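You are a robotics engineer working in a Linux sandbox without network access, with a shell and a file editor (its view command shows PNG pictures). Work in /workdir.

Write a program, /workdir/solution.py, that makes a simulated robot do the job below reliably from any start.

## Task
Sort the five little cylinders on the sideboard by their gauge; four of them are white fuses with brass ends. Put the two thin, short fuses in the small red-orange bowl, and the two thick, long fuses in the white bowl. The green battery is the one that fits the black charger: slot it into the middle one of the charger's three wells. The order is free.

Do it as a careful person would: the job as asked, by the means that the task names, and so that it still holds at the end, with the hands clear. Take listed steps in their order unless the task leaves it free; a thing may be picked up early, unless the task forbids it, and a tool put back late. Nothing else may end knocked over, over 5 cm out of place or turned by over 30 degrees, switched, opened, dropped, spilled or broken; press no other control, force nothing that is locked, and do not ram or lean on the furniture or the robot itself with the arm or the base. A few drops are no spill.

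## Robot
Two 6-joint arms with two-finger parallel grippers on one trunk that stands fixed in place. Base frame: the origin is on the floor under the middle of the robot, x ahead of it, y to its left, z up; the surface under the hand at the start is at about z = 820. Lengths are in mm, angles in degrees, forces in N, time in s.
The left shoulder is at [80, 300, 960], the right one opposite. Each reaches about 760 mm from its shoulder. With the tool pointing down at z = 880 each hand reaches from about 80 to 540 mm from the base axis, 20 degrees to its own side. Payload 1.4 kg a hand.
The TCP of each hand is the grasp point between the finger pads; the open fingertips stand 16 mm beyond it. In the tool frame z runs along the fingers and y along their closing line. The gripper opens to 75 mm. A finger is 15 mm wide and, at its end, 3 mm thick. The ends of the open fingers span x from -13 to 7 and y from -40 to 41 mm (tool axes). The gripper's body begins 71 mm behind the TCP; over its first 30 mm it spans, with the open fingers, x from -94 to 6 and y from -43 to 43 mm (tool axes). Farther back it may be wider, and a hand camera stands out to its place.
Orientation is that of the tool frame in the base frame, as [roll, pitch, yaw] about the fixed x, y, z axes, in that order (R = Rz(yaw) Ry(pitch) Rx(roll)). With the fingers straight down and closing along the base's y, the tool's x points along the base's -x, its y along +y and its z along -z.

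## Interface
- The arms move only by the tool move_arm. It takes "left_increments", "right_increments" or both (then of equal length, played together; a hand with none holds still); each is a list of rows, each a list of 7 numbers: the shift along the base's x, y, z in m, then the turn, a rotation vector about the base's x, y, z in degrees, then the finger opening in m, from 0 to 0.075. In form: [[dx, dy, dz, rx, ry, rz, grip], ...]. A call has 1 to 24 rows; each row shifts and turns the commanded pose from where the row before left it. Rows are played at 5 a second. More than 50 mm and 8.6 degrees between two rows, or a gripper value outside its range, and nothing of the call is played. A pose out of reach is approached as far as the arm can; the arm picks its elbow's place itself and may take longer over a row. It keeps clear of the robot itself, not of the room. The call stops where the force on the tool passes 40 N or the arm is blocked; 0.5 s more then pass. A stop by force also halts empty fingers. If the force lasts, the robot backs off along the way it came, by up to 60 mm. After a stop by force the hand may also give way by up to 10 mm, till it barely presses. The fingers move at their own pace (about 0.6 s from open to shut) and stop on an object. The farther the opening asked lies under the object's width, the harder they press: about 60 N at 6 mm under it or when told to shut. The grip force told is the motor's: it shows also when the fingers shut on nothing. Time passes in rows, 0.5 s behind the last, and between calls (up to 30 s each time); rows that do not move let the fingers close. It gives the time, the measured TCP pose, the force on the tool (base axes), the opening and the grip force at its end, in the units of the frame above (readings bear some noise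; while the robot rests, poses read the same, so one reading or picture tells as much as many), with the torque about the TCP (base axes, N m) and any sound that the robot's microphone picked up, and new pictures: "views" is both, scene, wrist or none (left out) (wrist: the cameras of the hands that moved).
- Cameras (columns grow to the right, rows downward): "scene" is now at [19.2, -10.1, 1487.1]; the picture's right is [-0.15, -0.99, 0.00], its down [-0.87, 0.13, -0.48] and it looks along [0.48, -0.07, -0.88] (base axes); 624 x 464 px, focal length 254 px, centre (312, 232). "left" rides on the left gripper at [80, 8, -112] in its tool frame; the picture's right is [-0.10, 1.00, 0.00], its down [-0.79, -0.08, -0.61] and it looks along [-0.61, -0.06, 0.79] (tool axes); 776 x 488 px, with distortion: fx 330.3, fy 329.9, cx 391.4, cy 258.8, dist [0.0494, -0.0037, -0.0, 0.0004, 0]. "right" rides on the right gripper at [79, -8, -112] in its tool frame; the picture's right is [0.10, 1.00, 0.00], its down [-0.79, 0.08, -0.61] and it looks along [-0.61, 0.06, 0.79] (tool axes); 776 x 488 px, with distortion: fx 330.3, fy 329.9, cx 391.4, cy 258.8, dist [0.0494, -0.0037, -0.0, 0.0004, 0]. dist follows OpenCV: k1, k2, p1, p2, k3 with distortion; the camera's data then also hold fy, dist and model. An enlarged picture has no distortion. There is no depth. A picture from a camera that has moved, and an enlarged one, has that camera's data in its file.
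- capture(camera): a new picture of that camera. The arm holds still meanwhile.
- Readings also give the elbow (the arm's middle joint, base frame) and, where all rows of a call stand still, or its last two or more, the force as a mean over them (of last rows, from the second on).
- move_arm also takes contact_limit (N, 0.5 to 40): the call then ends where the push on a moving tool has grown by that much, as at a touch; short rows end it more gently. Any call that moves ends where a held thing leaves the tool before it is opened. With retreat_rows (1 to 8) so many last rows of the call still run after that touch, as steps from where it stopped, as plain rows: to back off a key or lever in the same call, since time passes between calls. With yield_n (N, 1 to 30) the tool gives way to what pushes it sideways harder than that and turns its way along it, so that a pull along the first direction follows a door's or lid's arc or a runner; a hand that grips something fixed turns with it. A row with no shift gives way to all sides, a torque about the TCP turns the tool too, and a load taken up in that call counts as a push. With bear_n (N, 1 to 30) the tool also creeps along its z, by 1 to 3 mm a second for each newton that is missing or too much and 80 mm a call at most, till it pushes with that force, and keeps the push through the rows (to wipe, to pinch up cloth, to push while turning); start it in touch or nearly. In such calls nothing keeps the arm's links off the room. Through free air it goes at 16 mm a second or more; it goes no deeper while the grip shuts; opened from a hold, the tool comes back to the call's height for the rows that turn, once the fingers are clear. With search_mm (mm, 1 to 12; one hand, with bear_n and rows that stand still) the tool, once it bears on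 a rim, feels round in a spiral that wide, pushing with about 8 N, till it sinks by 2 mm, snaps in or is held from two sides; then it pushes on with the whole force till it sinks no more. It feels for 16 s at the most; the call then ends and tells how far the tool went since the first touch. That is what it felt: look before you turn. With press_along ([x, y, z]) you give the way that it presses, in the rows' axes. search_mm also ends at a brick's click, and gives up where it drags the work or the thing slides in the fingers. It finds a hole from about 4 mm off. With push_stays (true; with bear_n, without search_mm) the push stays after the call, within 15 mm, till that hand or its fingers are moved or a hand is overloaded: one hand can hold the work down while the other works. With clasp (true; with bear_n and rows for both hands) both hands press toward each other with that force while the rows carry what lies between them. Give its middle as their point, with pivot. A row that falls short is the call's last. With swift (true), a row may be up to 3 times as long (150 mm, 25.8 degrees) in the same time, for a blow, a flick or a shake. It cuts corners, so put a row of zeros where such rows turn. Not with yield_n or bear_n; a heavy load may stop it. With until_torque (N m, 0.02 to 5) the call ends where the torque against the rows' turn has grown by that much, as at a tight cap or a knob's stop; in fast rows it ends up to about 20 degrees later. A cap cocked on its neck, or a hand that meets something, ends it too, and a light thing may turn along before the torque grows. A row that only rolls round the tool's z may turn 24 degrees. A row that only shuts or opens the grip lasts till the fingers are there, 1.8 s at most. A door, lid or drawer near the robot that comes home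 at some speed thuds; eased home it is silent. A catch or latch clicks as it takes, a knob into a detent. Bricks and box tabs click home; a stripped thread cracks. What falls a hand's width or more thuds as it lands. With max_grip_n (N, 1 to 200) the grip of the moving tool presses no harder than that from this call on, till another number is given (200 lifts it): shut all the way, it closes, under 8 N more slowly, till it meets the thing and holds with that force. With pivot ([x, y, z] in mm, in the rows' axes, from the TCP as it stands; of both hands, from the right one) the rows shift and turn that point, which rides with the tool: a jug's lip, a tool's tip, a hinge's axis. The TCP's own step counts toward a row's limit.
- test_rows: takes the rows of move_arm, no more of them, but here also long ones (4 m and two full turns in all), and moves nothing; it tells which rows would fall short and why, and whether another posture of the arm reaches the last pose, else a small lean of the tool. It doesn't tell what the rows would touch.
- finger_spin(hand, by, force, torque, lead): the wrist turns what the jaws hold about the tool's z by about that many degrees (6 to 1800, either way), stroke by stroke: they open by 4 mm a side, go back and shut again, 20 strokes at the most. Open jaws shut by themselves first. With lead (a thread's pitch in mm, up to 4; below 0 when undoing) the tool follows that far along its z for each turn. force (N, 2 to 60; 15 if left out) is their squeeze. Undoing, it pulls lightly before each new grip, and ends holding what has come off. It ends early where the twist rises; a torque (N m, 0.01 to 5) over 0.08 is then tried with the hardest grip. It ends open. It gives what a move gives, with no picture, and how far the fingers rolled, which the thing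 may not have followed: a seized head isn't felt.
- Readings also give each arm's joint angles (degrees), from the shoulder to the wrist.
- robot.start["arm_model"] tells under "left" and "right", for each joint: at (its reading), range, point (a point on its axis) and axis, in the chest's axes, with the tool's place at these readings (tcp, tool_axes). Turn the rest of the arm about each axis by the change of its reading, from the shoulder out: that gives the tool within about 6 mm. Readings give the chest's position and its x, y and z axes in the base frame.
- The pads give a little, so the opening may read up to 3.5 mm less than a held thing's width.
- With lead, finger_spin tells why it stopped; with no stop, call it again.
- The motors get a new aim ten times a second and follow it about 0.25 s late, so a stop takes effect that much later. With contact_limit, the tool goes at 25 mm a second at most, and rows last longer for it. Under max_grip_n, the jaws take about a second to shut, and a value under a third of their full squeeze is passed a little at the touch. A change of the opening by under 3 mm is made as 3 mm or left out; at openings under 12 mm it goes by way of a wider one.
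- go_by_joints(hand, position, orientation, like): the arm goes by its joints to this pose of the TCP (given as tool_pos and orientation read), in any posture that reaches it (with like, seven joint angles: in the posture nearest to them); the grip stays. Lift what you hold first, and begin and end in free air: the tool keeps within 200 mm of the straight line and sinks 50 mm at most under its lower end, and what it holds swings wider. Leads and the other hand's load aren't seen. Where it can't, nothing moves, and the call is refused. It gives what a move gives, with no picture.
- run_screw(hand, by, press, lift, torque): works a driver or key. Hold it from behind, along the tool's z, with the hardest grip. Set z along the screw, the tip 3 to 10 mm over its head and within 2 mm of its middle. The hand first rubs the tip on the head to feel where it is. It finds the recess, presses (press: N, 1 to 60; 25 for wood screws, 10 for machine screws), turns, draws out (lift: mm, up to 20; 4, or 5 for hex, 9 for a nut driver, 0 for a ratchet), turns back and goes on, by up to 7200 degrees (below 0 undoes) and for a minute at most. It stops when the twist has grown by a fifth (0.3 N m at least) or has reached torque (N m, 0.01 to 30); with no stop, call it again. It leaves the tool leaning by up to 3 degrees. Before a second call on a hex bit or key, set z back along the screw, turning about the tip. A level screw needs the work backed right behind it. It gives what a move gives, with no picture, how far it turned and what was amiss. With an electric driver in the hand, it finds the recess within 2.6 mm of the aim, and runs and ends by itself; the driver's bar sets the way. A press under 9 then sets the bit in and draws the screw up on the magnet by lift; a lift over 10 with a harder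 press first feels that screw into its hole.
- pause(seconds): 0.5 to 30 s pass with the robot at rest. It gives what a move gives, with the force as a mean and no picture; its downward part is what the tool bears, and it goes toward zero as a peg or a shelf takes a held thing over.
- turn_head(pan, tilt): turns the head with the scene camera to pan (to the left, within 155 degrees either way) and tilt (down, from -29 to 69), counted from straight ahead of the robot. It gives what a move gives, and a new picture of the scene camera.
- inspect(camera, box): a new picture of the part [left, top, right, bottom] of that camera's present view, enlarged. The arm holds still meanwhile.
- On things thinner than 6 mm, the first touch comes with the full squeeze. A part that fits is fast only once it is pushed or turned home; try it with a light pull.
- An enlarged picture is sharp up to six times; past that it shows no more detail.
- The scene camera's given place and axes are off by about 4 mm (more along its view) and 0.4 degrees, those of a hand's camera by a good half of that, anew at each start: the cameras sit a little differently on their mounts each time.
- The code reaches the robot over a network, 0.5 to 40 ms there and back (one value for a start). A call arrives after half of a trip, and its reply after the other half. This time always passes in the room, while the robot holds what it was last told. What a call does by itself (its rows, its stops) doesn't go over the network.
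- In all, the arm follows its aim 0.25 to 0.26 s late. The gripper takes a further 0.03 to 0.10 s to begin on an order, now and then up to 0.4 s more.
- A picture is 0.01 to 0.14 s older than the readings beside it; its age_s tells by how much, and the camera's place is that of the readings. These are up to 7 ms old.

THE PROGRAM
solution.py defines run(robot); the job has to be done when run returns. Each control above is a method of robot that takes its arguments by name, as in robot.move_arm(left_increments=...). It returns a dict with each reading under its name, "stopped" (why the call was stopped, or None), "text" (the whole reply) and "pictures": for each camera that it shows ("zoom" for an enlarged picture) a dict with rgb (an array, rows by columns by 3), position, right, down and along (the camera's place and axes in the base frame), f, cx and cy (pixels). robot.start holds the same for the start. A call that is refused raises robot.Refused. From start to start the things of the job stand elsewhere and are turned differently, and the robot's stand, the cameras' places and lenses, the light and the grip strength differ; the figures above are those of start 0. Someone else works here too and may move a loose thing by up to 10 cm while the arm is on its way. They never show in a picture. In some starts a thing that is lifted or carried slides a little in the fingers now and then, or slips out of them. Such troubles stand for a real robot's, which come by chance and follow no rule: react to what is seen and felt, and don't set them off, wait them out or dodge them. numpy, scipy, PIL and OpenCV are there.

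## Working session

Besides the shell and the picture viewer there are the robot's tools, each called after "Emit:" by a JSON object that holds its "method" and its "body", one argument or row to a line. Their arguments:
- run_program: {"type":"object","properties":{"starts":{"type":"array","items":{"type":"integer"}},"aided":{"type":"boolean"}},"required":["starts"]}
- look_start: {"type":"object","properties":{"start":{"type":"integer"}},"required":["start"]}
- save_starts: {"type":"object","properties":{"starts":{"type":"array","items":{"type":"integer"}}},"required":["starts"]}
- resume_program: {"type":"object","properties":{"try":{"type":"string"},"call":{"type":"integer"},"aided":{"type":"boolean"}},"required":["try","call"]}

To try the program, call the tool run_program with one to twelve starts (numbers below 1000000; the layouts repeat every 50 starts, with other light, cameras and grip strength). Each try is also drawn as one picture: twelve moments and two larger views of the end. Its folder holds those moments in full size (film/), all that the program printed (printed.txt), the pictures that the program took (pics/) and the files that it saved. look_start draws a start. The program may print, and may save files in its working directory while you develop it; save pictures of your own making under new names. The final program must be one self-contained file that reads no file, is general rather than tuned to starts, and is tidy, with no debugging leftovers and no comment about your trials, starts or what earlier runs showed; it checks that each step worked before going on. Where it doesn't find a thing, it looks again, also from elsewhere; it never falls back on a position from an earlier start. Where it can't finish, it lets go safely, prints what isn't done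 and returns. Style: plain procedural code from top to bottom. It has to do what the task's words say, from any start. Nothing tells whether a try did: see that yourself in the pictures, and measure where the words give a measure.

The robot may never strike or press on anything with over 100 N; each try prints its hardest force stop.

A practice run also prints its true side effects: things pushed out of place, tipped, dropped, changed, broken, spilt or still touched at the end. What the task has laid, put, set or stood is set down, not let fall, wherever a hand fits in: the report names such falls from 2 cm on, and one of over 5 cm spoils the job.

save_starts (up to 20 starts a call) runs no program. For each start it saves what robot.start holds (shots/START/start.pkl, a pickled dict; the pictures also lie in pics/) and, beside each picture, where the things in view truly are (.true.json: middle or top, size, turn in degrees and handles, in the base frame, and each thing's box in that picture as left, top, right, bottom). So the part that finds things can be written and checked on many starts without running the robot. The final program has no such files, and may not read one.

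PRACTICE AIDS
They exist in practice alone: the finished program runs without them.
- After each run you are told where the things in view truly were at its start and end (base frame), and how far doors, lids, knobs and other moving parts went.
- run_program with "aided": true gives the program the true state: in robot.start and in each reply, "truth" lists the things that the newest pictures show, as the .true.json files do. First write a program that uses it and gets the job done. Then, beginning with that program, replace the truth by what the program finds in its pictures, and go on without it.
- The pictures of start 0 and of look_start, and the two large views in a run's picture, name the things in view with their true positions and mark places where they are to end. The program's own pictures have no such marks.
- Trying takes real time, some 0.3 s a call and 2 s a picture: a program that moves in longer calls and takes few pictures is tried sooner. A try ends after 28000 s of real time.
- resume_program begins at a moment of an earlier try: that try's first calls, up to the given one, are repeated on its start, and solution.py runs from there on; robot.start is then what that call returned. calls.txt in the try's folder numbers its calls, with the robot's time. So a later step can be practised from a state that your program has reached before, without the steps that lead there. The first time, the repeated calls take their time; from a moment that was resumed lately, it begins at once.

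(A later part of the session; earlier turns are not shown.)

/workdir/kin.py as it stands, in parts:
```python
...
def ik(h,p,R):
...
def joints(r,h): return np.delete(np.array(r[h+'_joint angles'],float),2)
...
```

View /workdir/m.png

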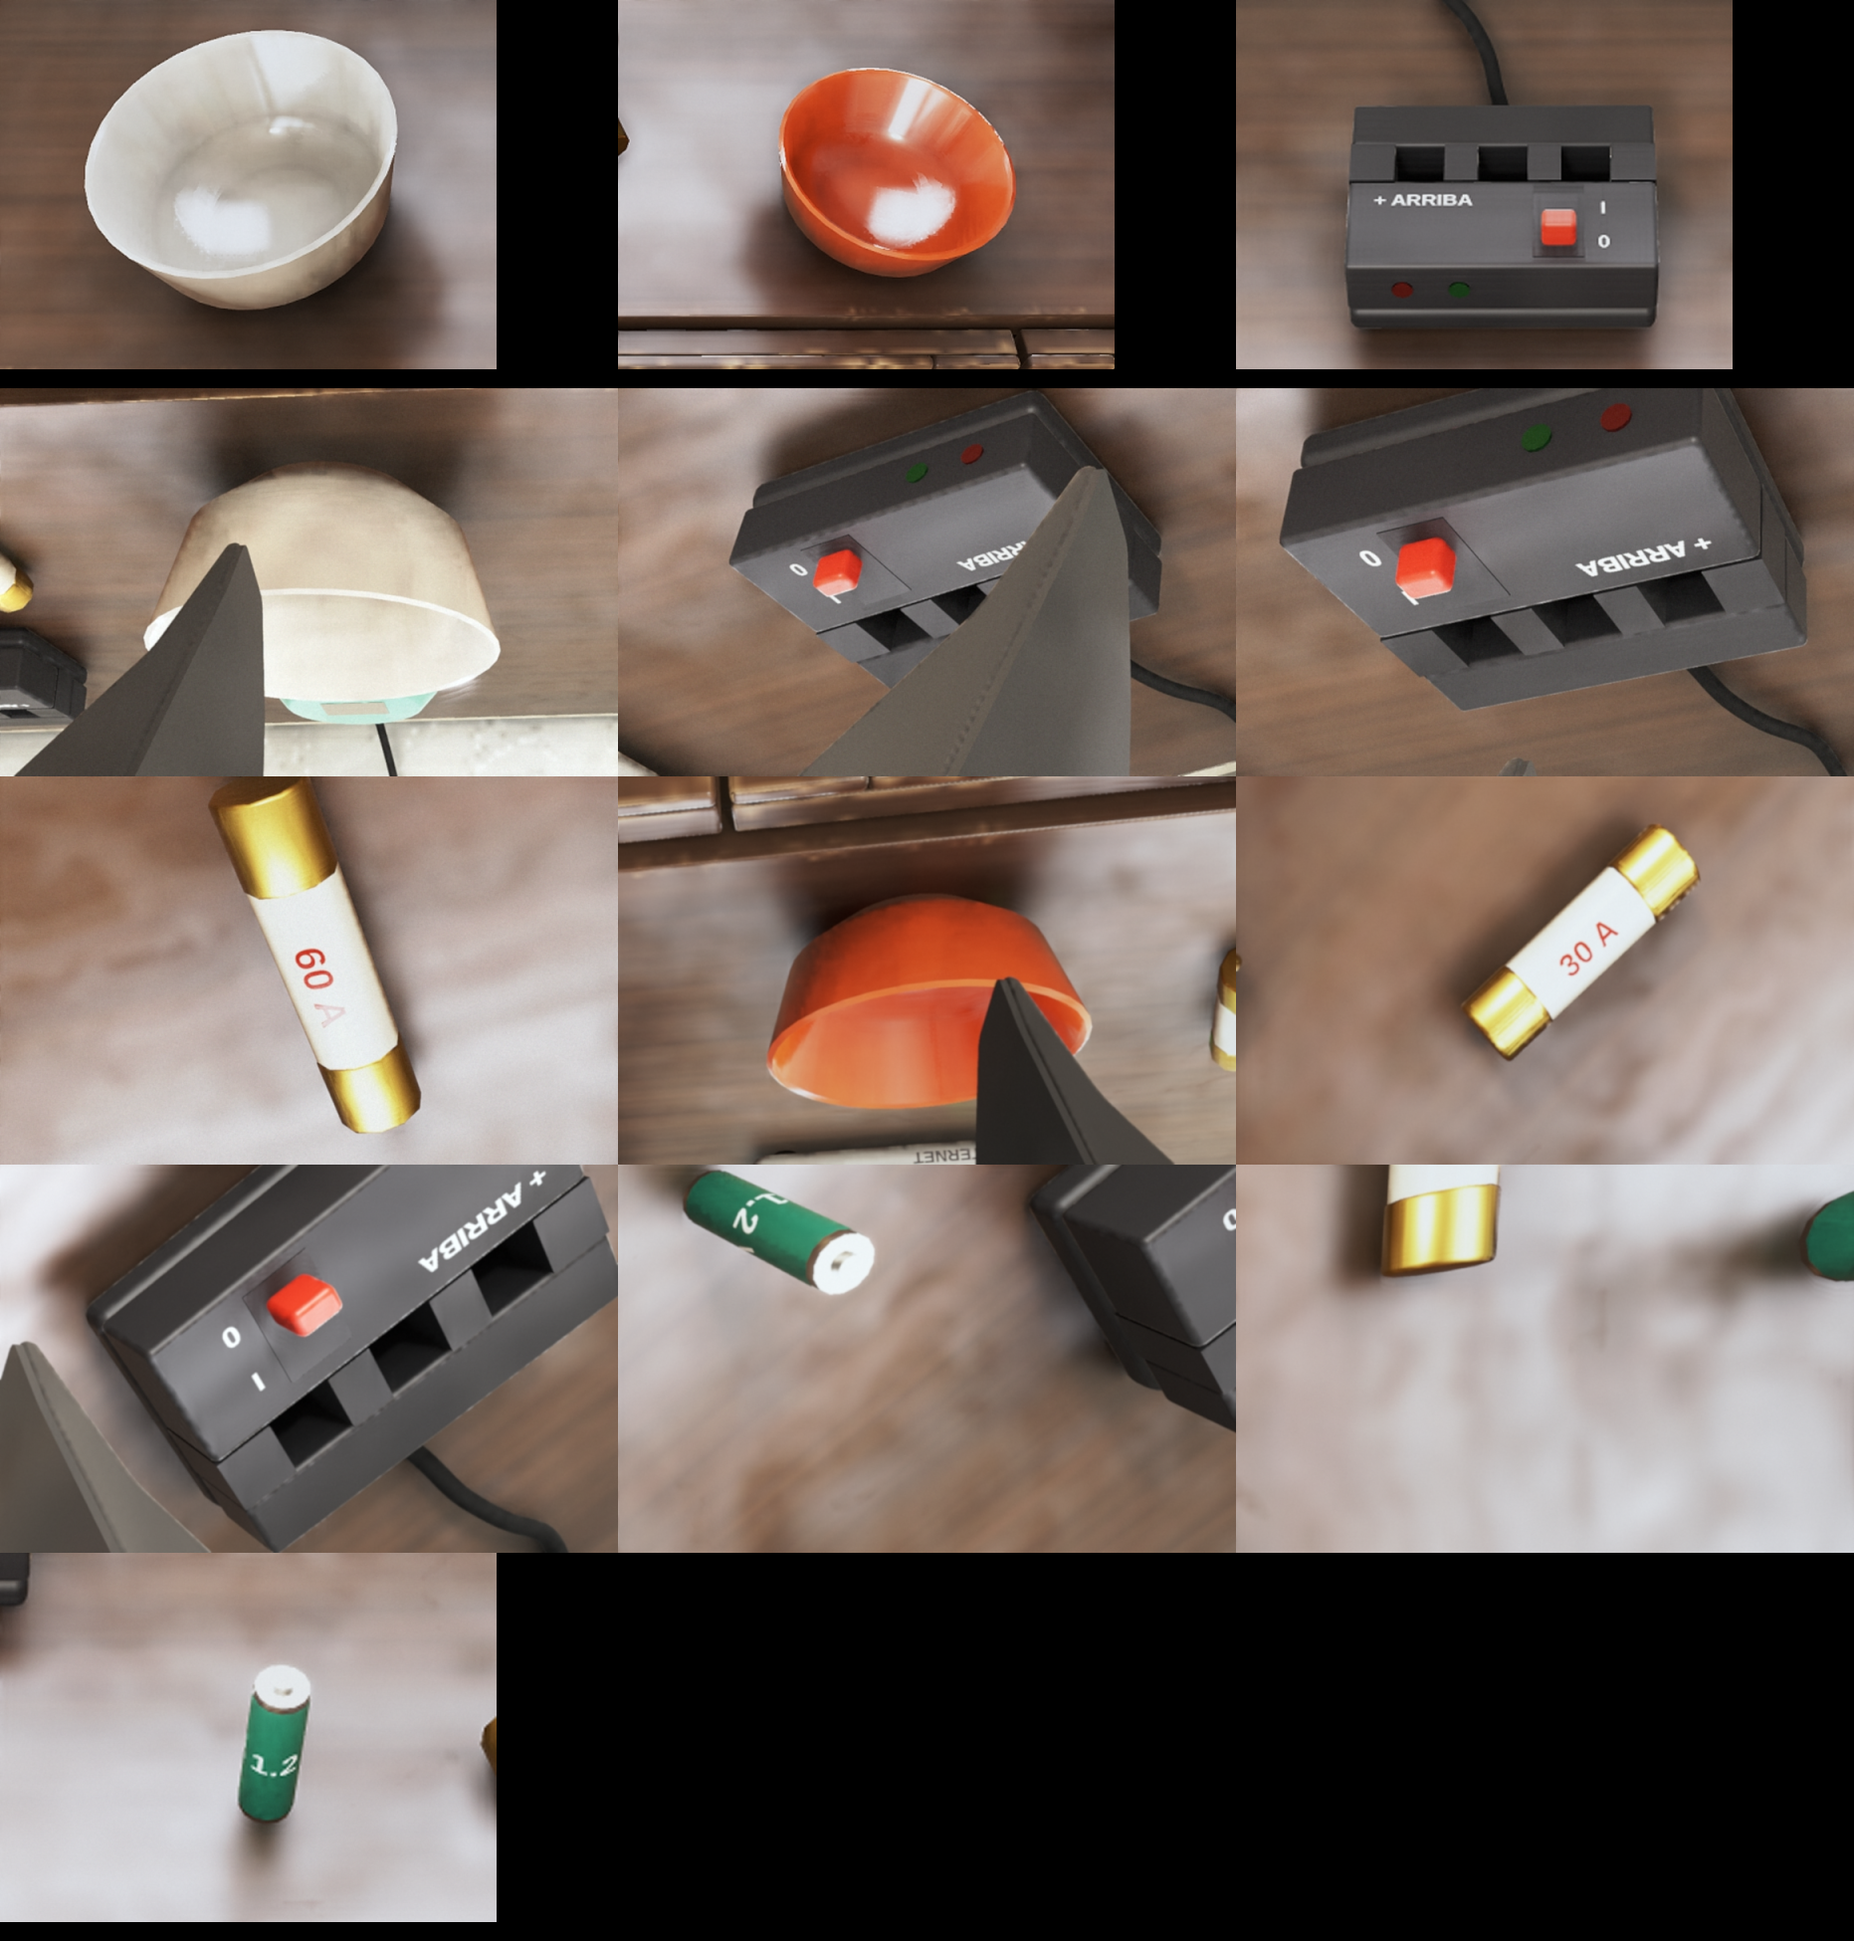

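```bash
cd /workdir && ls && cat kin.py vis.py
```

```text
cal.pkl
chk.py
exp2.py
exp3.py
exp4.py
kin.py
m.png
m0.png
m1.png
m11.png
m2.png
m8.png
mont.py
pics
runs
shots
solution.py
start0
t1.py
t2.py
t3.py
t4.py
tab.py
vis.py
import numpy as np
from scipy.spatial.transform import Rotation as Rot
SIDE={'left':-1,'right':1}
DOWN=np.diag([-1.,1,-1])
def rot(axis,deg):
    return Rot.from_euler(axis,deg,degrees=True).as_matrix()
UP,FORE,FOFF,WR,TZ,TX=264.0,245.0,60.0,74.0,166.25,44.07
LO=np.array([-148,-88,2,-88,2,-118.]);HI=np.array([173,118,175,88,178,118.])
def fk(h,q):
    s=SIDE[h]
    A=rot('z',s*q[0]);p=np.array([60,-300.*s,960])+A@[20,0,0]
    A=A@rot('y',q[1]);p=p+A@[0,0,UP]
    A=A@rot('y',q[2]);p=p+A@[-FOFF,0,FORE]
    A=A@rot('y',q[3]);p=p+A@[0,0,WR]
    R=A@rot('y',-180)@rot('x',-s*(q[4]-90))@rot('z',-s*q[5])@DOWN
    return p+R@[TX,0,TZ],R
def ik(h,p,R):
    s=SIDE[h]
    w=np.asarray(p,float)-R@[TX,0,TZ]-[60,-300.*s,960]
    a=np.arctan2(w[1],w[0])
    M=rot('z',-np.degrees(a))@R@DOWN
    e=Rot.from_matrix(M).as_euler('YXZ',degrees=True)
    tot=e[0]+180
    r=np.hypot(w[0],w[1])-20-WR*np.sin(np.radians(tot));z=w[2]-WR*np.cos(np.radians(tot))
    d=np.hypot(r,z);L=np.hypot(FORE,FOFF)
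    c=(d*d-UP*UP-L*L)/(2*UP*L)
    if abs(c)>1: return None
    b=np.arccos(c)
    q2=np.degrees(np.arctan2(r,z)-np.arctan2(L*np.sin(b),UP+L*np.cos(b)))
    q3=np.degrees(b+np.arctan2(FOFF,FORE))
    return np.array([s*np.degrees(a),q2,q3,tot-q2-q3,90-s*e[1],-s*e[2]])
def joints(r,h): return np.delete(np.array(r[h+'_joint angles'],float),2)
def pose(r,h):
    return np.array(r[h+'_tool_pos'],float), Rot.from_euler('xyz',r[h+'_orientation'],degrees=True).as_matrix()
def frame(az,tilt,roll=0):
    return rot('z',az)@rot('y',-tilt)@DOWN@rot('z',roll)
def rv(R): return Rot.from_matrix(R).as_rotvec(degrees=True)
import numpy as np, cv2
from scipy.spatial.transform import Rotation as Rot
from scipy.ndimage import map_coordinates, gaussian_filter1d
def unit(v):
    v=np.asarray(v,float); return v/np.linalg.norm(v,axis=-1,keepdims=True)
def spin(v): return Rot.from_rotvec(v,degrees=True).as_matrix()
def view_of(pic):
    rgb=pic['rgb'];f=pic['f'];K=np.array([[f,0,pic['cx']],[0,f,pic['cy']],[0,0,1]])
    if 'dist' in pic:
        K0=K.copy();K0[1,1]=pic['fy']
        rgb=cv2.undistort(rgb,K0,np.array(pic['dist'],float),None,K)
    R=np.column_stack([pic['right'],pic['down'],pic['along']])
    U,_,V=np.linalg.svd(R)
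    return dict(rgb=rgb,p=np.array(pic['position'],float),R=U@V,f=f,c=np.array([pic['cx'],pic['cy']])-0.5)
def project(v,P):
    d=(np.asarray(P,float)-v['p'])@v['R']
    return v['c']+v['f']*d[...,:2]/np.maximum(d[...,2:],1)
def ray(v,px):
    px=np.asarray(px,float)
    return unit(np.concatenate([(px-v['c'])/v['f'],np.ones(px.shape[:-1]+(1,))],-1)@v['R'].T)
def on_plane(v,px,z):
    d=ray(v,px);return v['p']+d*(z-v['p'][2])/d[...,2:]
def tint(v,name):
    if name not in v:
        r,g,b=cv2.split(cv2.GaussianBlur(v['rgb'].astype(np.float32),(0,0),0.8))
        top=np.maximum(np.maximum(r,g),b)+40
        if name=='brass': m=np.clip((np.minimum(g,r)-b-0.33*np.maximum(r-b,0)-0.03*top)/top/0.10,0,1)
        if name=='green': m=np.clip((g-r)/top/0.3,0,1)*(g>b-5)
        if name=='red': m=np.clip((r-g-0.22*top)/top/0.3,0,1)
        if name=='dark': m=-np.log(top-25)
        if name=='light': m=np.log(np.minimum(np.minimum(r,g),b)+30)
        v[name]=m.astype(np.float32)
    return v[name]
def tube_outline(eye,c,a,r,t0,t1,shut=(True,True),n=9):
    w=eye-c;w=w-a*(w@a);d=np.linalg.norm(w);w=w/d;b=np.cross(a,w)
    lim=np.arccos(min(r/d,0.99))
    P,T,O=[],[],[]
    for ph in (lim,-lim):
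        rad=np.cos(ph)*w+np.sin(ph)*b
        t=np.linspace(t0,t1,n+2)[1:-1,None]
        P.append(c+a*t+r*rad);T.append(np.tile(a,(n,1)));O.append(np.tile(rad,(n,1)))
    for t,e,s in ((t0,-a,shut[0]),(t1,a,shut[1])):
        face=s and (eye-c-a*t)@e>0
        ph=np.linspace(-1,1,7)[:,None]*0.95+(np.pi if face else 0)
        rad=np.cos(ph)*w+np.sin(ph)*b
        P.append(c+a*t+r*rad);T.append(np.cross(a,rad));O.append(e+(rad if face else 0*rad))
    return np.vstack(P),np.vstack(T),np.vstack(O)
FUSE={'thin':(7.1,25.2,12.7),'thick':(10.3,38.0,18.5)}
def outline(eye,kind,c,a):
    if kind=='battery':
        return ('green',)+tube_outline(eye,c,a,7.1,-25,24,(True,False),16)
    r,h,cap=FUSE[kind]
    parts=[tube_outline(eye,c,a,r,-h,cap-h,(True,False),5),tube_outline(eye,c,a,r,h-cap,h,(False,True),5)]
    return ('brass',)+tuple(np.vstack(x) for x in zip(*parts))
def find_edges(v,name,P,T,O,reach,least=0.25):
    px=project(v,P);t=unit(project(v,P+0.1*T)-px);n=t[:,::-1]*[1,-1]
    n*=np.sign(np.sum(n*(project(v,P+0.1*O)-px),1))[:,None]
    s=np.arange(-reach-3,reach+3.01,0.5)
    pts=px[:,None,None]+n[:,None,None]*s[None,:,None,None]+t[:,None,None]*np.array([-1.,0,1])[None,None,:,None]
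    prof=map_coordinates(tint(v,name),[pts[...,1],pts[...,0]],order=1,mode='nearest').mean(2)
    g=-gaussian_filter1d(prof,2,axis=1,order=1)*8
    k=np.argmax((g*np.exp(-0.5*(s/reach)**2))[:,6:-6],1)+6
    i=np.arange(len(P))
    for _ in range(2): k=np.clip(k+np.argmax(np.stack([g[i,k-1],g[i,k],g[i,k+1]]),0)-1,1,len(s)-2)
    a,b,c=g[i,k-1],g[i,k],g[i,k+1]
    off=s[k]+0.5*np.clip(0.5*(a-c)/np.minimum(a-2*b+c,-1e-9),-1,1)
    H,W=v['rgb'].shape[:2]
    ok=(b>least)&(px>3).all(1)&(px<[W-4,H-4]).all(1)
    return px+n*off[:,None],n,ok
```

```bash
cd /workdir && cat t2.py t3.py exp4.py mont.py tab.py; cat runs/007_start0/out.txt | head -120
```

```text
import pickle,sys,itertools
from vis import *
from kin import *
from mont import mont
from scipy.optimize import least_squares,minimize
np.set_printoptions(precision=1,suppress=True,linewidth=200)
def things(T):
    out=[]
    for t in T:
        c=np.array(t.get('centre',[0,0,0]),float)
        if 'fuse' in t['name']:
            k='thin' if '30' in t['name'] else 'thick'
            c[2]=820+FUSE[k][0]
            out.append((k,c,rot('z',t['yaw'])@[0,1,0]))
        if t['name']=='rechargeable battery': out.append(('battery',c,np.array([0,0,1.])))
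    return out
def moved(v,x,piv):
    w=dict(v);D=spin(x[3:]);w['p']=piv+D@(v['p']-piv)+x[:3];w['R']=D@v['R'];return w
def coarse(v,ths,piv,sw):
    pts={'brass':[],'green':[],'red':[sw]}
    for k,c,a in ths:
        if k=='battery': pts['green'].append(c)
        else:
            r,h,cap=FUSE[k];pts['brass']+=[c+a*(h-cap/2),c-a*(h-cap/2)]
    x=np.zeros(6)
    for sg in (14,7):
        maps={}
        for n in pts:
            m=tint(v,n);m=cv2.GaussianBlur(m,(0,0),sg)-cv2.GaussianBlur(m,(0,0),sg*2.5);maps[n]=m
        def cost(x):
            w=moved(v,x,piv);s=0
            for n in pts:
                px=project(w,np.array(pts[n]));s+=map_coordinates(maps[n],[px[:,1],px[:,0]],order=1).sum()
            return -s+1e-4*(x[:3]@x[:3])
        if sg==14:
            g=[np.r_[0,0,0,a,b,c] for a in range(-6,7,3) for b in range(-6,7,3) for c in range(-6,7,3)]
            g=sorted(g,key=cost)[:4]
            x=min((minimize(cost,x0,method='Powell',options=dict(xtol=.05,ftol=1e-3)) for x0 in g),key=lambda r:r.fun).x
        else: x=minimize(cost,x,method='Powell',options=dict(xtol=.05,ftol=1e-3)).x
    return x
def fine(v,ths,piv,x):
    for n in ('brass','green'): tint(v,n)
    for reach in (8,5,3,2):
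        w=moved(v,x,piv);E=[]
        for k,c,a in ths:
            if (c-w['p'])@w['R'][:,2]<40: continue
            n,P,T,O=outline(w['p'],k,c,a);e,nn,ok=find_edges(w,n,P,T,O,reach);E.append((P[ok],e[ok],nn[ok]))
        P,e,nn=(np.vstack(z) for z in zip(*E))
        res=lambda y:np.r_[np.sum((project(moved(v,y[:6],piv),P)-e)*nn,1)+y[6],y[:3]/10,y[3:6]/4]
        r=least_squares(res,np.r_[x,0],loss='soft_l1',f_scale=0.7);x=r.x[:6]
    return x,r.x[6],len(P),np.median(np.abs(r.fun[:-6])),e
if __name__=='__main__':
  out={}
  for s in (0,1,8,11):
    log=pickle.load(open(f'runs/005_start{s}/log.pkl','rb'))
    T=[r for r in log if r['tag']=='head'][0]['truth'];ths=things(T)
    sw=np.array([t['top'] for t in T if 'well' in t['name']][0])+[-38,-20,31]
    print('start',s);ims=[]
    for r in log:
        if r['tag']!='cal': continue
        h=r['hand'];v=view_of(r['pictures'][h]);p,R=pose(r,h)
        x=coarse(v,ths,p,sw);x,dil,n,med,e=fine(v,ths,p,x)
        if s in (0,1): print(h[0],joints(r,h),'dp',x[:3],'drot',x[3:],'tool: dp',R.T@x[:3],'drot',R.T@x[3:],'%.1f %d %.2f'%(dil,n,med))
        out.setdefault((s,h),[]).append((joints(r,h),p,R,x,n,med,v['p'],v['R']))
        im=v['rgb'][...,::-1].copy()
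        for q in e: im[int(q[1]+.5),int(q[0]+.5)]=(255,0,255)
        ims.append(im[:340])
    mont(ims[:6],2,f'/workdir/m{s}.png')
  pickle.dump(out,open('cal.pkl','wb'))
import pickle
from vis import *
from kin import *
from scipy.optimize import least_squares
np.set_printoptions(precision=1,suppress=True,linewidth=200)
D=pickle.load(open('cal.pkl','rb'))
for mode in ('joints+cam','joints+cam+base','joints+cam+sag'):
  print(mode)
  for (s,h),L in D.items():
    L=[l for l in L if l[4]>120 and l[5]<1.0]
    def res(y,show=False):
        out=[]
        for q,p,R,x,n,med,cp,cR in L:
            q=ik(h,p,R)
            dq=y[:6].copy()
            if 'sag' in mode:
                a=np.radians(np.cumsum(q[1:4]))
                t5=np.sin(a[2]);t4=np.sin(a[1]-0.24)+0.3*t5;t2=np.sin(a[0])+0.6*t4
                dq[1:4]+=y[12:15]*[t2,t4,t5]
            P,Q=fk(h,q+dq)
            if 'base' in mode: P=P+y[12:15]
            c=R.T@(cp-p)+y[6:9];Cr=spin(y[9:12])@R.T@cR
            D_=spin(x[3:]);tp=p+D_@(cp-p)+x[:3];tR=D_@cR
            er=rv(Q@Cr@tR.T)
            ep=P+Q@c-tp+np.cross(np.radians(er),p+[0,0,-100]-cp)
            out.append(np.r_[ep,er*3])
        out=np.array(out)
        if show: return out
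        return np.r_[out.ravel(),y[:6]/5,y[6:9]/2,y[9:12]/.3,y[12:]/8]
    r=least_squares(res,np.zeros(15));o=res(r.x,True)
    print(s,h[0],len(L),'dq',r.x[:6],'cam',r.x[6:12],'x',r.x[12:],'rms',np.sqrt((o[:,:3]**2).mean(0)),np.round(np.sqrt((o[:,3:]**2).mean(0))/3,2)*10)
import pickle
def run(robot):
    np.set_printoptions(precision=1,suppress=True,linewidth=200)
    log=[];st={}
    out=open('out.txt','w')
    cmd={h:pose(robot.start,h) for h in SIDE}
    def go(h,p,R,g=0.075,views='none',tag='',step=30,**k):
        p=np.array(p,float);p0,R0=cmd[h]
        v=rv(R@R0.T)
        n=int(max(np.linalg.norm(p-p0)/step,np.linalg.norm(v)/7))+1
        for i in range(1,n+1):
            q=ik(h,p0+(p-p0)*i/n,Rot.from_rotvec(v*i/n,degrees=True).as_matrix()@R0)
            if q is None or (q<LO+2).any() or (q>HI-2).any():
                print('skip',h,p,q,file=out);return None
        rows=[list((p-p0)/n/1000)+list(v/n)+[g]]*n
        while rows:
            r=robot.move_arm(**{h+'_increments':rows[:24]},views=views if len(rows)<=24 else 'none',**k);rows=rows[24:]
        cmd[h]=(p,R)
        pp,RR=pose(r,h)
        print(h,tag,p,'err',pp-p,'F',r[h+'_force'],r['stopped'],r[h+'_gripper_width'],r[h+'_finger_force'],r['t'],'OOR' if 'out of reach' in r['text'] else '',file=out)
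        if r['stopped']: print([l for l in r['text'].split('\n') if not l.startswith(('left_','right_','chest','head'))],file=out)
        r['cmd']=(p,R);r['hand']=h;r['tag']=tag;st['r']=r
        log.append(r);return r
    def zoom(p,half):
        c=st['scene'];d=np.array(p)-c['position']
        u=c['cx']+c['f']*d@c['right']/(d@c['along']);v=c['cy']+c['f']*d@c['down']/(d@c['along'])
        half=half*c['f']/(d@c['along'])
        r=robot.inspect(camera='scene',box=[int(u-half),int(v-half*.74),int(u+half),int(v+half*.74)])
        r['tag']='scene';r['pose']=pose(st['r'],'right');r['w']=st['r']['right_gripper_width'];log.append(r)
        return r
    def park(h):
        go(h,[230,-400*SIDE[h],1000],frame(-20*SIDE[h],10),tag='park')
    for h in SIDE:
        go(h,cmd[h][0]+[0,0,90],cmd[h][1]);park(h)
    r=robot.turn_head(pan=0,tilt=52);r['tag']='head';log.append(r);st['scene']=r['pictures']['scene']
    T={t['name']:np.array(t.get('centre',t.get('top'))) for t in r['truth']}
    def wz(h,p,half,tag):
        c=st['r']['pictures'][h];d=np.array(p)-c['position']
        u=c['cx']+c['f']*d@c['right']/(d@c['along']);v=c['cy']+c['f']*d@c['down']/(d@c['along'])
        half=half*c['f']/(d@c['along'])
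        box=np.clip([u-half,v-half*.63,u+half,v+half*.63],0,[776,488,776,488])
        r=robot.inspect(camera=h,box=[int(b) for b in box]);r['tag']=tag;r['hand']=h;r['pose']=pose(st['r'],h);log.append(r)
    W=T['charger well 2'];B=T['rechargeable battery']
    zoom(T['soup bowl'],110);zoom(T['salsa bowl'],110);zoom(W+[-10,0,20],90)
    h='left'
    go(h,[300,263,900],frame(-8,55),views='wrist');wz(h,T['soup bowl'],120,'side')
    go(h,[350,200,1000],frame(-8,35))
    go(h,[545,160,990],frame(-30,35),views='wrist');wz(h,W+[-10,0,20],100,'charger')
    go(h,[610,45,935],frame(-26,50),views='wrist');wz(h,W+[-10,0,20],80,'charger')
    go(h,[540,106,930],frame(-20,25),views='wrist');wz(h,[492,106,830],70,'fuse')
    park(h)
    h='right'
    go(h,[300,-296,890],frame(0,55),views='wrist');wz(h,T['salsa bowl'],100,'side')
    go(h,[350,-200,1000],frame(10,35))
    go(h,[480,-65,930],frame(20,15,60),views='wrist');wz(h,[478,-65,827],60,'fuse')
    go(h,[610,-5,935],frame(28,50),views='wrist');wz(h,W+[-10,0,20],80,'charger')
    go(h,[640,0,935],frame(28,55))
    for j,n,d in ((0,10,0.1),(4,12,0.15),(3,16,0.2),(2,14,0.2),(1,12,0.2)):
        line=[]
        for sg in (1,-1):
            for i in range(n):
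                q=ik(h,*cmd[h]);q[j]+=sg*d*(-1 if j in (1,3) else 1)
                p,R=fk(h,q);p0,R0=cmd[h]
                r=robot.move_arm(right_increments=[list((p-p0)/1000)+list(rv(R@R0.T))+[0.075]]);cmd[h]=(p,R)
                line.append(ik(h,*pose(r,h)))
        line=np.array(line)
        print('JOINT',j,d,np.round(line[:,j]-line[0,j],2).tolist(),'others',np.round(np.ptp(line,axis=0),2).tolist(),file=out)
    R=frame(23,50);E=np.array([1,6,2.])
    go(h,B+E+[0,0,90],R,0.04);go(h,B+E+[0,0,50],R,0.04,views='wrist');go(h,B+E+[0,0,10],R,0.04,step=8,views='wrist')
    go(h,B+E+[0,0,10],R,0.0);go(h,B+E+[0,0,70],R,0,views='wrist');wz(h,B+E+[0,0,55],60,'held')
    R=frame(23,50)
    go(h,[450,0,930],frame(38,30),0)
    R=frame(38,5,90)@rot('y',-15)
    go(h,[450,0,930],R,0);go(h,[450,0,875],R,0,step=8);go(h,[450,0,875],R,0.04);go(h,[450,0,930],R,0.075,views='wrist')
    T={t['name']:np.array(t.get('centre',t.get('top'))) for t in st['r']['truth']};B=T['rechargeable battery']
    wz(h,B,50,'lying')
    park(h);zoom(B,60)
    pickle.dump(log,open('log.pkl','wb'))
import sys,cv2,numpy as np
def mont(files,cols=2,out='/workdir/m.png',scale=1.0):
    ims=[cv2.imread(f) if isinstance(f,str) else f for f in files]
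    if scale!=1: ims=[cv2.resize(i,None,fx=scale,fy=scale,interpolation=cv2.INTER_AREA if scale<1 else cv2.INTER_CUBIC) for i in ims]
    H=max(i.shape[0] for i in ims);W=max(i.shape[1] for i in ims)
    rows=(len(ims)+cols-1)//cols
    M=np.zeros((H*rows,W*cols,3),np.uint8)
    for k,i in enumerate(ims):
        M[k//cols*H:k//cols*H+i.shape[0],k%cols*W:k%cols*W+i.shape[1]]=i
    cv2.imwrite(out,M)
if __name__=='__main__':
    mont(sys.argv[3:],int(sys.argv[1]),scale=float(sys.argv[2]))
import json,pickle,numpy as np
for s in range(30):
    T={}
    for c in ['scene','left','right']:
        for t in json.load(open(f'shots/{s}/pics/000_{c}.true.json'))['things']:
            T[(t['name'],tuple(t.get('centre',t.get('top'))))]=t
    st=pickle.load(open(f'shots/{s}/start.pkl','rb'))
    print('==',s,st['head pan, tilt'],st['left_tool_pos'],st['right_tool_pos'],st['pictures']['scene']['f'],st['pictures']['left']['f'],st['pictures']['scene']['position'])
    out=[]
    for (n,c),t in sorted(T.items()):
        if any(k in n for k in ['fuse','bowl','battery','well','switch']):
            out.append(f"{n[:9]}{[int(x) for x in c]} {t.get('yaw')} t{t.get('tilt','')} {t.get('size','')}" if s<2 else f"{n[:9]}{[int(x) for x in c]} {t.get('yaw')}")
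    print('  ',' | '.join(out))
    print('  ',sorted(set(n for n,c in T if not any(k in n for k in ['fuse','bowl','battery','well','switch'])))) if s<6 else 0
left  [306.  302.6 975.3] err [-2.2  0.  -3.4] F [-0.6, -0.1, -2.7] None 75.0 0.0 1.4 
left park [ 230.  400. 1000.] err [1.  1.2 0.2] F [2.9, -0.4, 0.5] None 75.0 0.1 2.9 
right  [ 398.9 -297.9  974.5] err [-1.4  0.2 -5.8] F [-4.8, -0.5, -3.9] None 75.0 0.1 4.2 
right park [ 230. -400. 1000.] err [ 1.6 -2.3  1.3] F [4.9, -0.1, 2.7] None 75.0 0.1 6.1 
left  [300. 263. 900.] err [-32.9  63.7  46.6] F [0.7, 1.4, 1.2] None 75.0 0.1 8.8 OOR
left  [ 350.  200. 1000.] err [-33.7  64.6  45.1] F [-4.8, 2.6, -5.2] None 75.0 0.1 10.3 
left  [545. 160. 990.] err [-66.4  72.6  50.5] F [-9.6, 0.7, -5.5] None 75.0 0.0 12.0 OOR
left  [610.  45. 935.] err [-67.5  73.4  52.1] F [3.0, -0.6, 1.7] None 75.0 0.1 13.6 
left  [540. 106. 930.] err [-55.4  58.5  51.6] F [5.2, -2.1, 1.9] None 75.0 0.0 14.9 OOR
left park [ 230.  400. 1000.] err [ 29.9 -16.4  26.9] F [1.1, -0.6, 0.2] None 75.0 0.1 17.9 OOR
right  [ 300. -296.  890.] err [-32.4 -50.   52.4] F [2.9, -1.7, 3.2] None 75.0 0.1 19.4 OOR
right  [ 350. -200. 1000.] err [-32.3 -48.   48.5] F [-3.2, -0.3, -4.5] None 75.0 0.0 21.1 
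right  [480. -65. 930.] err [-23.3 -46.6  53.7] F [2.0, -0.7, 0.3] None 75.0 0.1 23.5 
right  [610.  -5. 935.] err [-139.9  -98.9   48.9] F [-8.2, -2.5, -4.8] None 75.0 0.0 24.4 OOR
right  [640.   0. 935.] err [-142.2  -99.3   48.1] F [-14.3, -2.2, -4.9] None 75.0 0.0 25.4 
JOINT 0 0.1 [0.0, -0.06, 0.14, 0.14, 0.2, 0.36, 0.45, 0.5, 0.69, 0.77, 0.72, 0.68, 0.61, 0.54, 0.51, 0.32, 0.22, 0.07, -0.11, -0.17] others [0.94, 0.61, 2.29, 0.51, 0.19, 0.42]
JOINT 4 0.15 [0.0, -0.0, -0.01, 0.04, -0.02, 0.01, 0.01, 0.02, 0.01, 0.44, 0.52, 0.53, 0.53, 0.52, 0.48, 0.42, 0.48, 0.4, 0.4, 0.22, 0.22, 0.22, 0.03, 0.03] others [0.31, 0.66, 2.16, 0.43, 0.55, 0.58]
JOINT 3 0.2 [0.0, 0.15, -0.09, 0.06, -0.08, 0.04, 0.13, 0.04, -0.16, 0.06, -0.1, -0.09, -0.41, -0.3, -0.33, -0.08, 0.07, -0.09, -0.2, -0.08, 0.14, -0.17, 0.26, 0.08, 0.16, 0.21, 0.17, 0.35, 0.13, 0.13, 0.26, 0.2] others [0.23, 1.04, 3.43, 0.76, 0.78, 0.29]
JOINT 2 0.2 [0.0, -0.55, -0.07, 0.55, 0.96, 1.5, 2.78, 3.78, 3.87, 4.45, 4.31, 4.97, 5.53, 5.95, 4.86, 4.39, 4.75, 3.78, 3.09, 3.87, 3.1, 0.91, 0.88, 0.11, 0.04, -0.46, -1.72, -1.07] others [0.19, 1.08, 7.67, 1.38, 0.53, 0.16]
JOINT 1 0.2 [0.0, 0.18, 0.18, 0.07, 0.72, 0.64, 0.15, -0.09, 0.2, -0.03, -0.52, -0.75, -0.53, -0.47, -0.93, -0.88, -0.67, -0.09, 0.08, 0.06, -0.02, 0.45, 0.46, 0.17] others [0.3, 1.65, 5.01, 0.51, 0.57, 0.16]
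right  [536. -89. 937.] err [-151.9 -101.    41.4] F [7.6, 0.4, 3.1] None 40.0 0.1 121.1 
right  [536. -89. 897.] err [-151.4 -100.8   45.2] F [2.2, -0.4, 2.3] None 40.0 0.1 122.0 
right  [536. -89. 857.] err [-151.2 -100.6   49.3] F [-0.4, -0.2, 1.6] None 40.0 0.0 123.7 
right  [536. -89. 857.] err [-151.2 -100.7   49.2] F [-0.7, 0.6, 1.9] None 0.0 45.7 124.8 
right  [536. -89. 917.] err [-153.9 -100.9   39.1] F [-3.4, -1.1, -4.1] None 0.0 45.7 126.0 
right  [450.   0. 930.] err [-139.  -114.4   42.9] F [-3.6, -1.0, -1.9] None 0.0 46.2 127.6 OOR
right  [450.   0. 930.] err [-138.8 -118.5   39.3] F [3.0, 0.7, 1.0] None 0.0 45.8 130.3 OOR
right  [450.   0. 875.] err [-137.1 -119.4   42.3] F [0.0, 0.9, 1.9] None 0.0 45.8 132.2 
right  [450.   0. 875.] err [-137.1 -119.2   42.2] F [0.0, 0.6, 1.1] None 40.0 0.0 133.3 
right  [450.   0. 930.] err [-139.9 -120.3   35.5] F [-1.1, 0.7, -3.1] None 75.0 0.1 134.2 
right park [ 230. -400. 1000.] err [ 21.6 169.8 -10.7] F [1.1, -0.3, 0.3] None 75.0 0.1 135.8 OOR
```

```bash
cd /workdir && cat > q.py <<'E'
import pickle
from kin import *
np.set_printoptions(precision=1,suppress=True,linewidth=200)
log=pickle.load(open('runs/007_start0/log.pkl','rb'))
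for r in log:
    if 'cmd' in r and 'out of reach' in r['text']:
        h=r['hand']
        print(h,r['cmd'][0],'ik',ik(h,*r['cmd']),'got',joints(r,h))
        print('   ',[l for l in r['text'].split('\n') if not l.startswith(('left_','right_','chest','head'))])
st=pickle.load(open('shots/0/start.pkl','rb'))
print(st['arm_model']['left'])
E
python3 q.py
```

```text
left [300. 263. 900.] ik [  9.4 -46.6 165.9   5.7  91.2   0.8] got [-11.  -37.  140.7  42.9  84.4  -3.4]
    ['t: 8.8', "left hand out of reach, approached as far as the arm can: row 5 (row 5: the arm would meet the robot's body; short by 17.0 mm and 5.0 degrees)", "left joints allow a turn about the tool's z of: [130.0, -130.0]"]
left [545. 160. 990.] ik [ 14.3  30.8  67.   48.2  81.1 -13. ] got [10.  36.6 40.8 87.4 91.4 -2.9]
    ['t: 12.0', 'left hand out of reach, approached as far as the arm can: row 6 (row 6: joint 4 at its end (1 is at the shoulder); short by 6.0 mm and 1.0 degrees)', "left joints allow a turn about the tool's z of: [120.0, -120.0]"]
left [540. 106. 930.] ik [22.1 44.3 55.4 55.3 90.9  1.9] got [18.4 47.5 36.  87.7 95.1 12.9]
    ['t: 14.9', 'left hand out of reach, approached as far as the arm can: row 4 (row 4: joint 4 at its end (1 is at the shoulder); short by 14.0 mm and 5.0 degrees)', "left joints allow a turn about the tool's z of: [130.0, -100.0]"]
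left [ 230.  400. 1000.] ik [-29.8 -15.7 112.6  73.2  88.3  -9.6] got [-19.9  -0.4  94.7  87.3  95.    4.8]
    ['t: 17.9', 'left hand out of reach, approached as far as the arm can: row 12 (row 12: joint 4 at its end (1 is at the shoulder); short by 30.0 mm and 3.0 degrees)', "left joints allow a turn about the tool's z of: [70.0, -60.0]"]
right [ 300. -296.  890.] ik [  1.8 -46.4 168.2   3.2  91.5   1. ] got [-15.5 -36.4 141.6  41.1  85.1  -4.3]
    ['t: 19.4', "right hand out of reach, approached as far as the arm can: row 5 (row 5: the arm would meet the robot's body; short by 14.0 mm and 4.0 degrees)", "right joints allow a turn about the tool's z of: [130.0, -120.0]"]
right [610.  -5. 935.] ik [28.2 48.1 58.6 23.3 90.2  0.2] got [16.  44.4 44.8 84.9 76.  56.8]
    ['t: 24.4', 'right hand out of reach, approached as far as the arm can: row 2 (row 2: joint 4 at its end (1 is at the shoulder); short by 15.0 mm and 7.0 degrees)', "right joints allow a turn about the tool's z of: [60.0, 0.0]"]
right [450.   0. 930.] ik [37.5 31.8 77.5 40.7 89.8 -0.4] got [24.2 23.9 81.8 87.  79.7 57.4]
    ['t: 127.6', 'right hand out of reach, approached as far as the arm can: row 5 (row 5: joint 4 at its end (1 is at the shoulder); short by 20.0 mm and 4.0 degrees)', "right joints allow a turn about the tool's z of: [60.0, -10.0]"]
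right [450.   0. 930.] ik [ 37.6  50.   43.3  81.5 105.   89.6] got [ 14.4   2.  113.7  66.5  61.6 117.4]
    ['t: 130.3', 'right hand out of reach, approached as far as the arm can: row 11 (row 11: joint 6 at its end (1 is at the shoulder); short by 1.0 mm and 7.0 degrees)', "right joints allow a turn about the tool's z of: [0.0, -250.0]"]
right [ 230. -400. 1000.] ik [-29.8 -15.7 112.6  73.2  88.3  -9.6] got [-10.6  -3.3 115.9  87.4  67.4  81.1]
    ['t: 135.8', 'right hand out of reach, approached as far as the arm can: row 5 (row 5: joint 4 at its end (1 is at the shoulder); short by 15.0 mm and 1.0 degrees)', "right joints allow a turn about the tool's z of: [0.0, -190.0]"]
{'at': [-0.3, 7.9, 0.0, 118.18, 53.8, 90.36, -0.25], 'range': [[-148.0, 173.0], [-88.0, 118.0], [0.0, 0.0], [2.0, 175.0], [-88.0, 88.0], [2.0, 178.0], [-118.0, 118.0]], 'point': [[60.0, 300.0, -40.9], [80.0, 300.1, 0.0], [80.0, 300.1, 0.0], [116.3, 300.3, 261.5], [349.6, 301.5, 165.7], [389.3, 301.7, 91.8], [349.8, 301.7, 56.4]], 'axis': [[0.0, 0.0, -1.0], [-0.0052, 1.0, 0.0], [0.0, 0.0, 0.0], [-0.0052, 1.0, 0.0], [-0.0052, 1.0, 0.0], [1.0, 0.0052, 0.0021], [-0.002, -0.0063, 1.0]], 'slides': [False, False, False, False, False, False, False], 'tcp': [306.1, 302.5, -74.7], 'tool_axes': [[-1.0, -0.0008, -0.002], [-0.0008, 1.0, 0.0063], [0.002, 0.0063, -1.0]]}
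```

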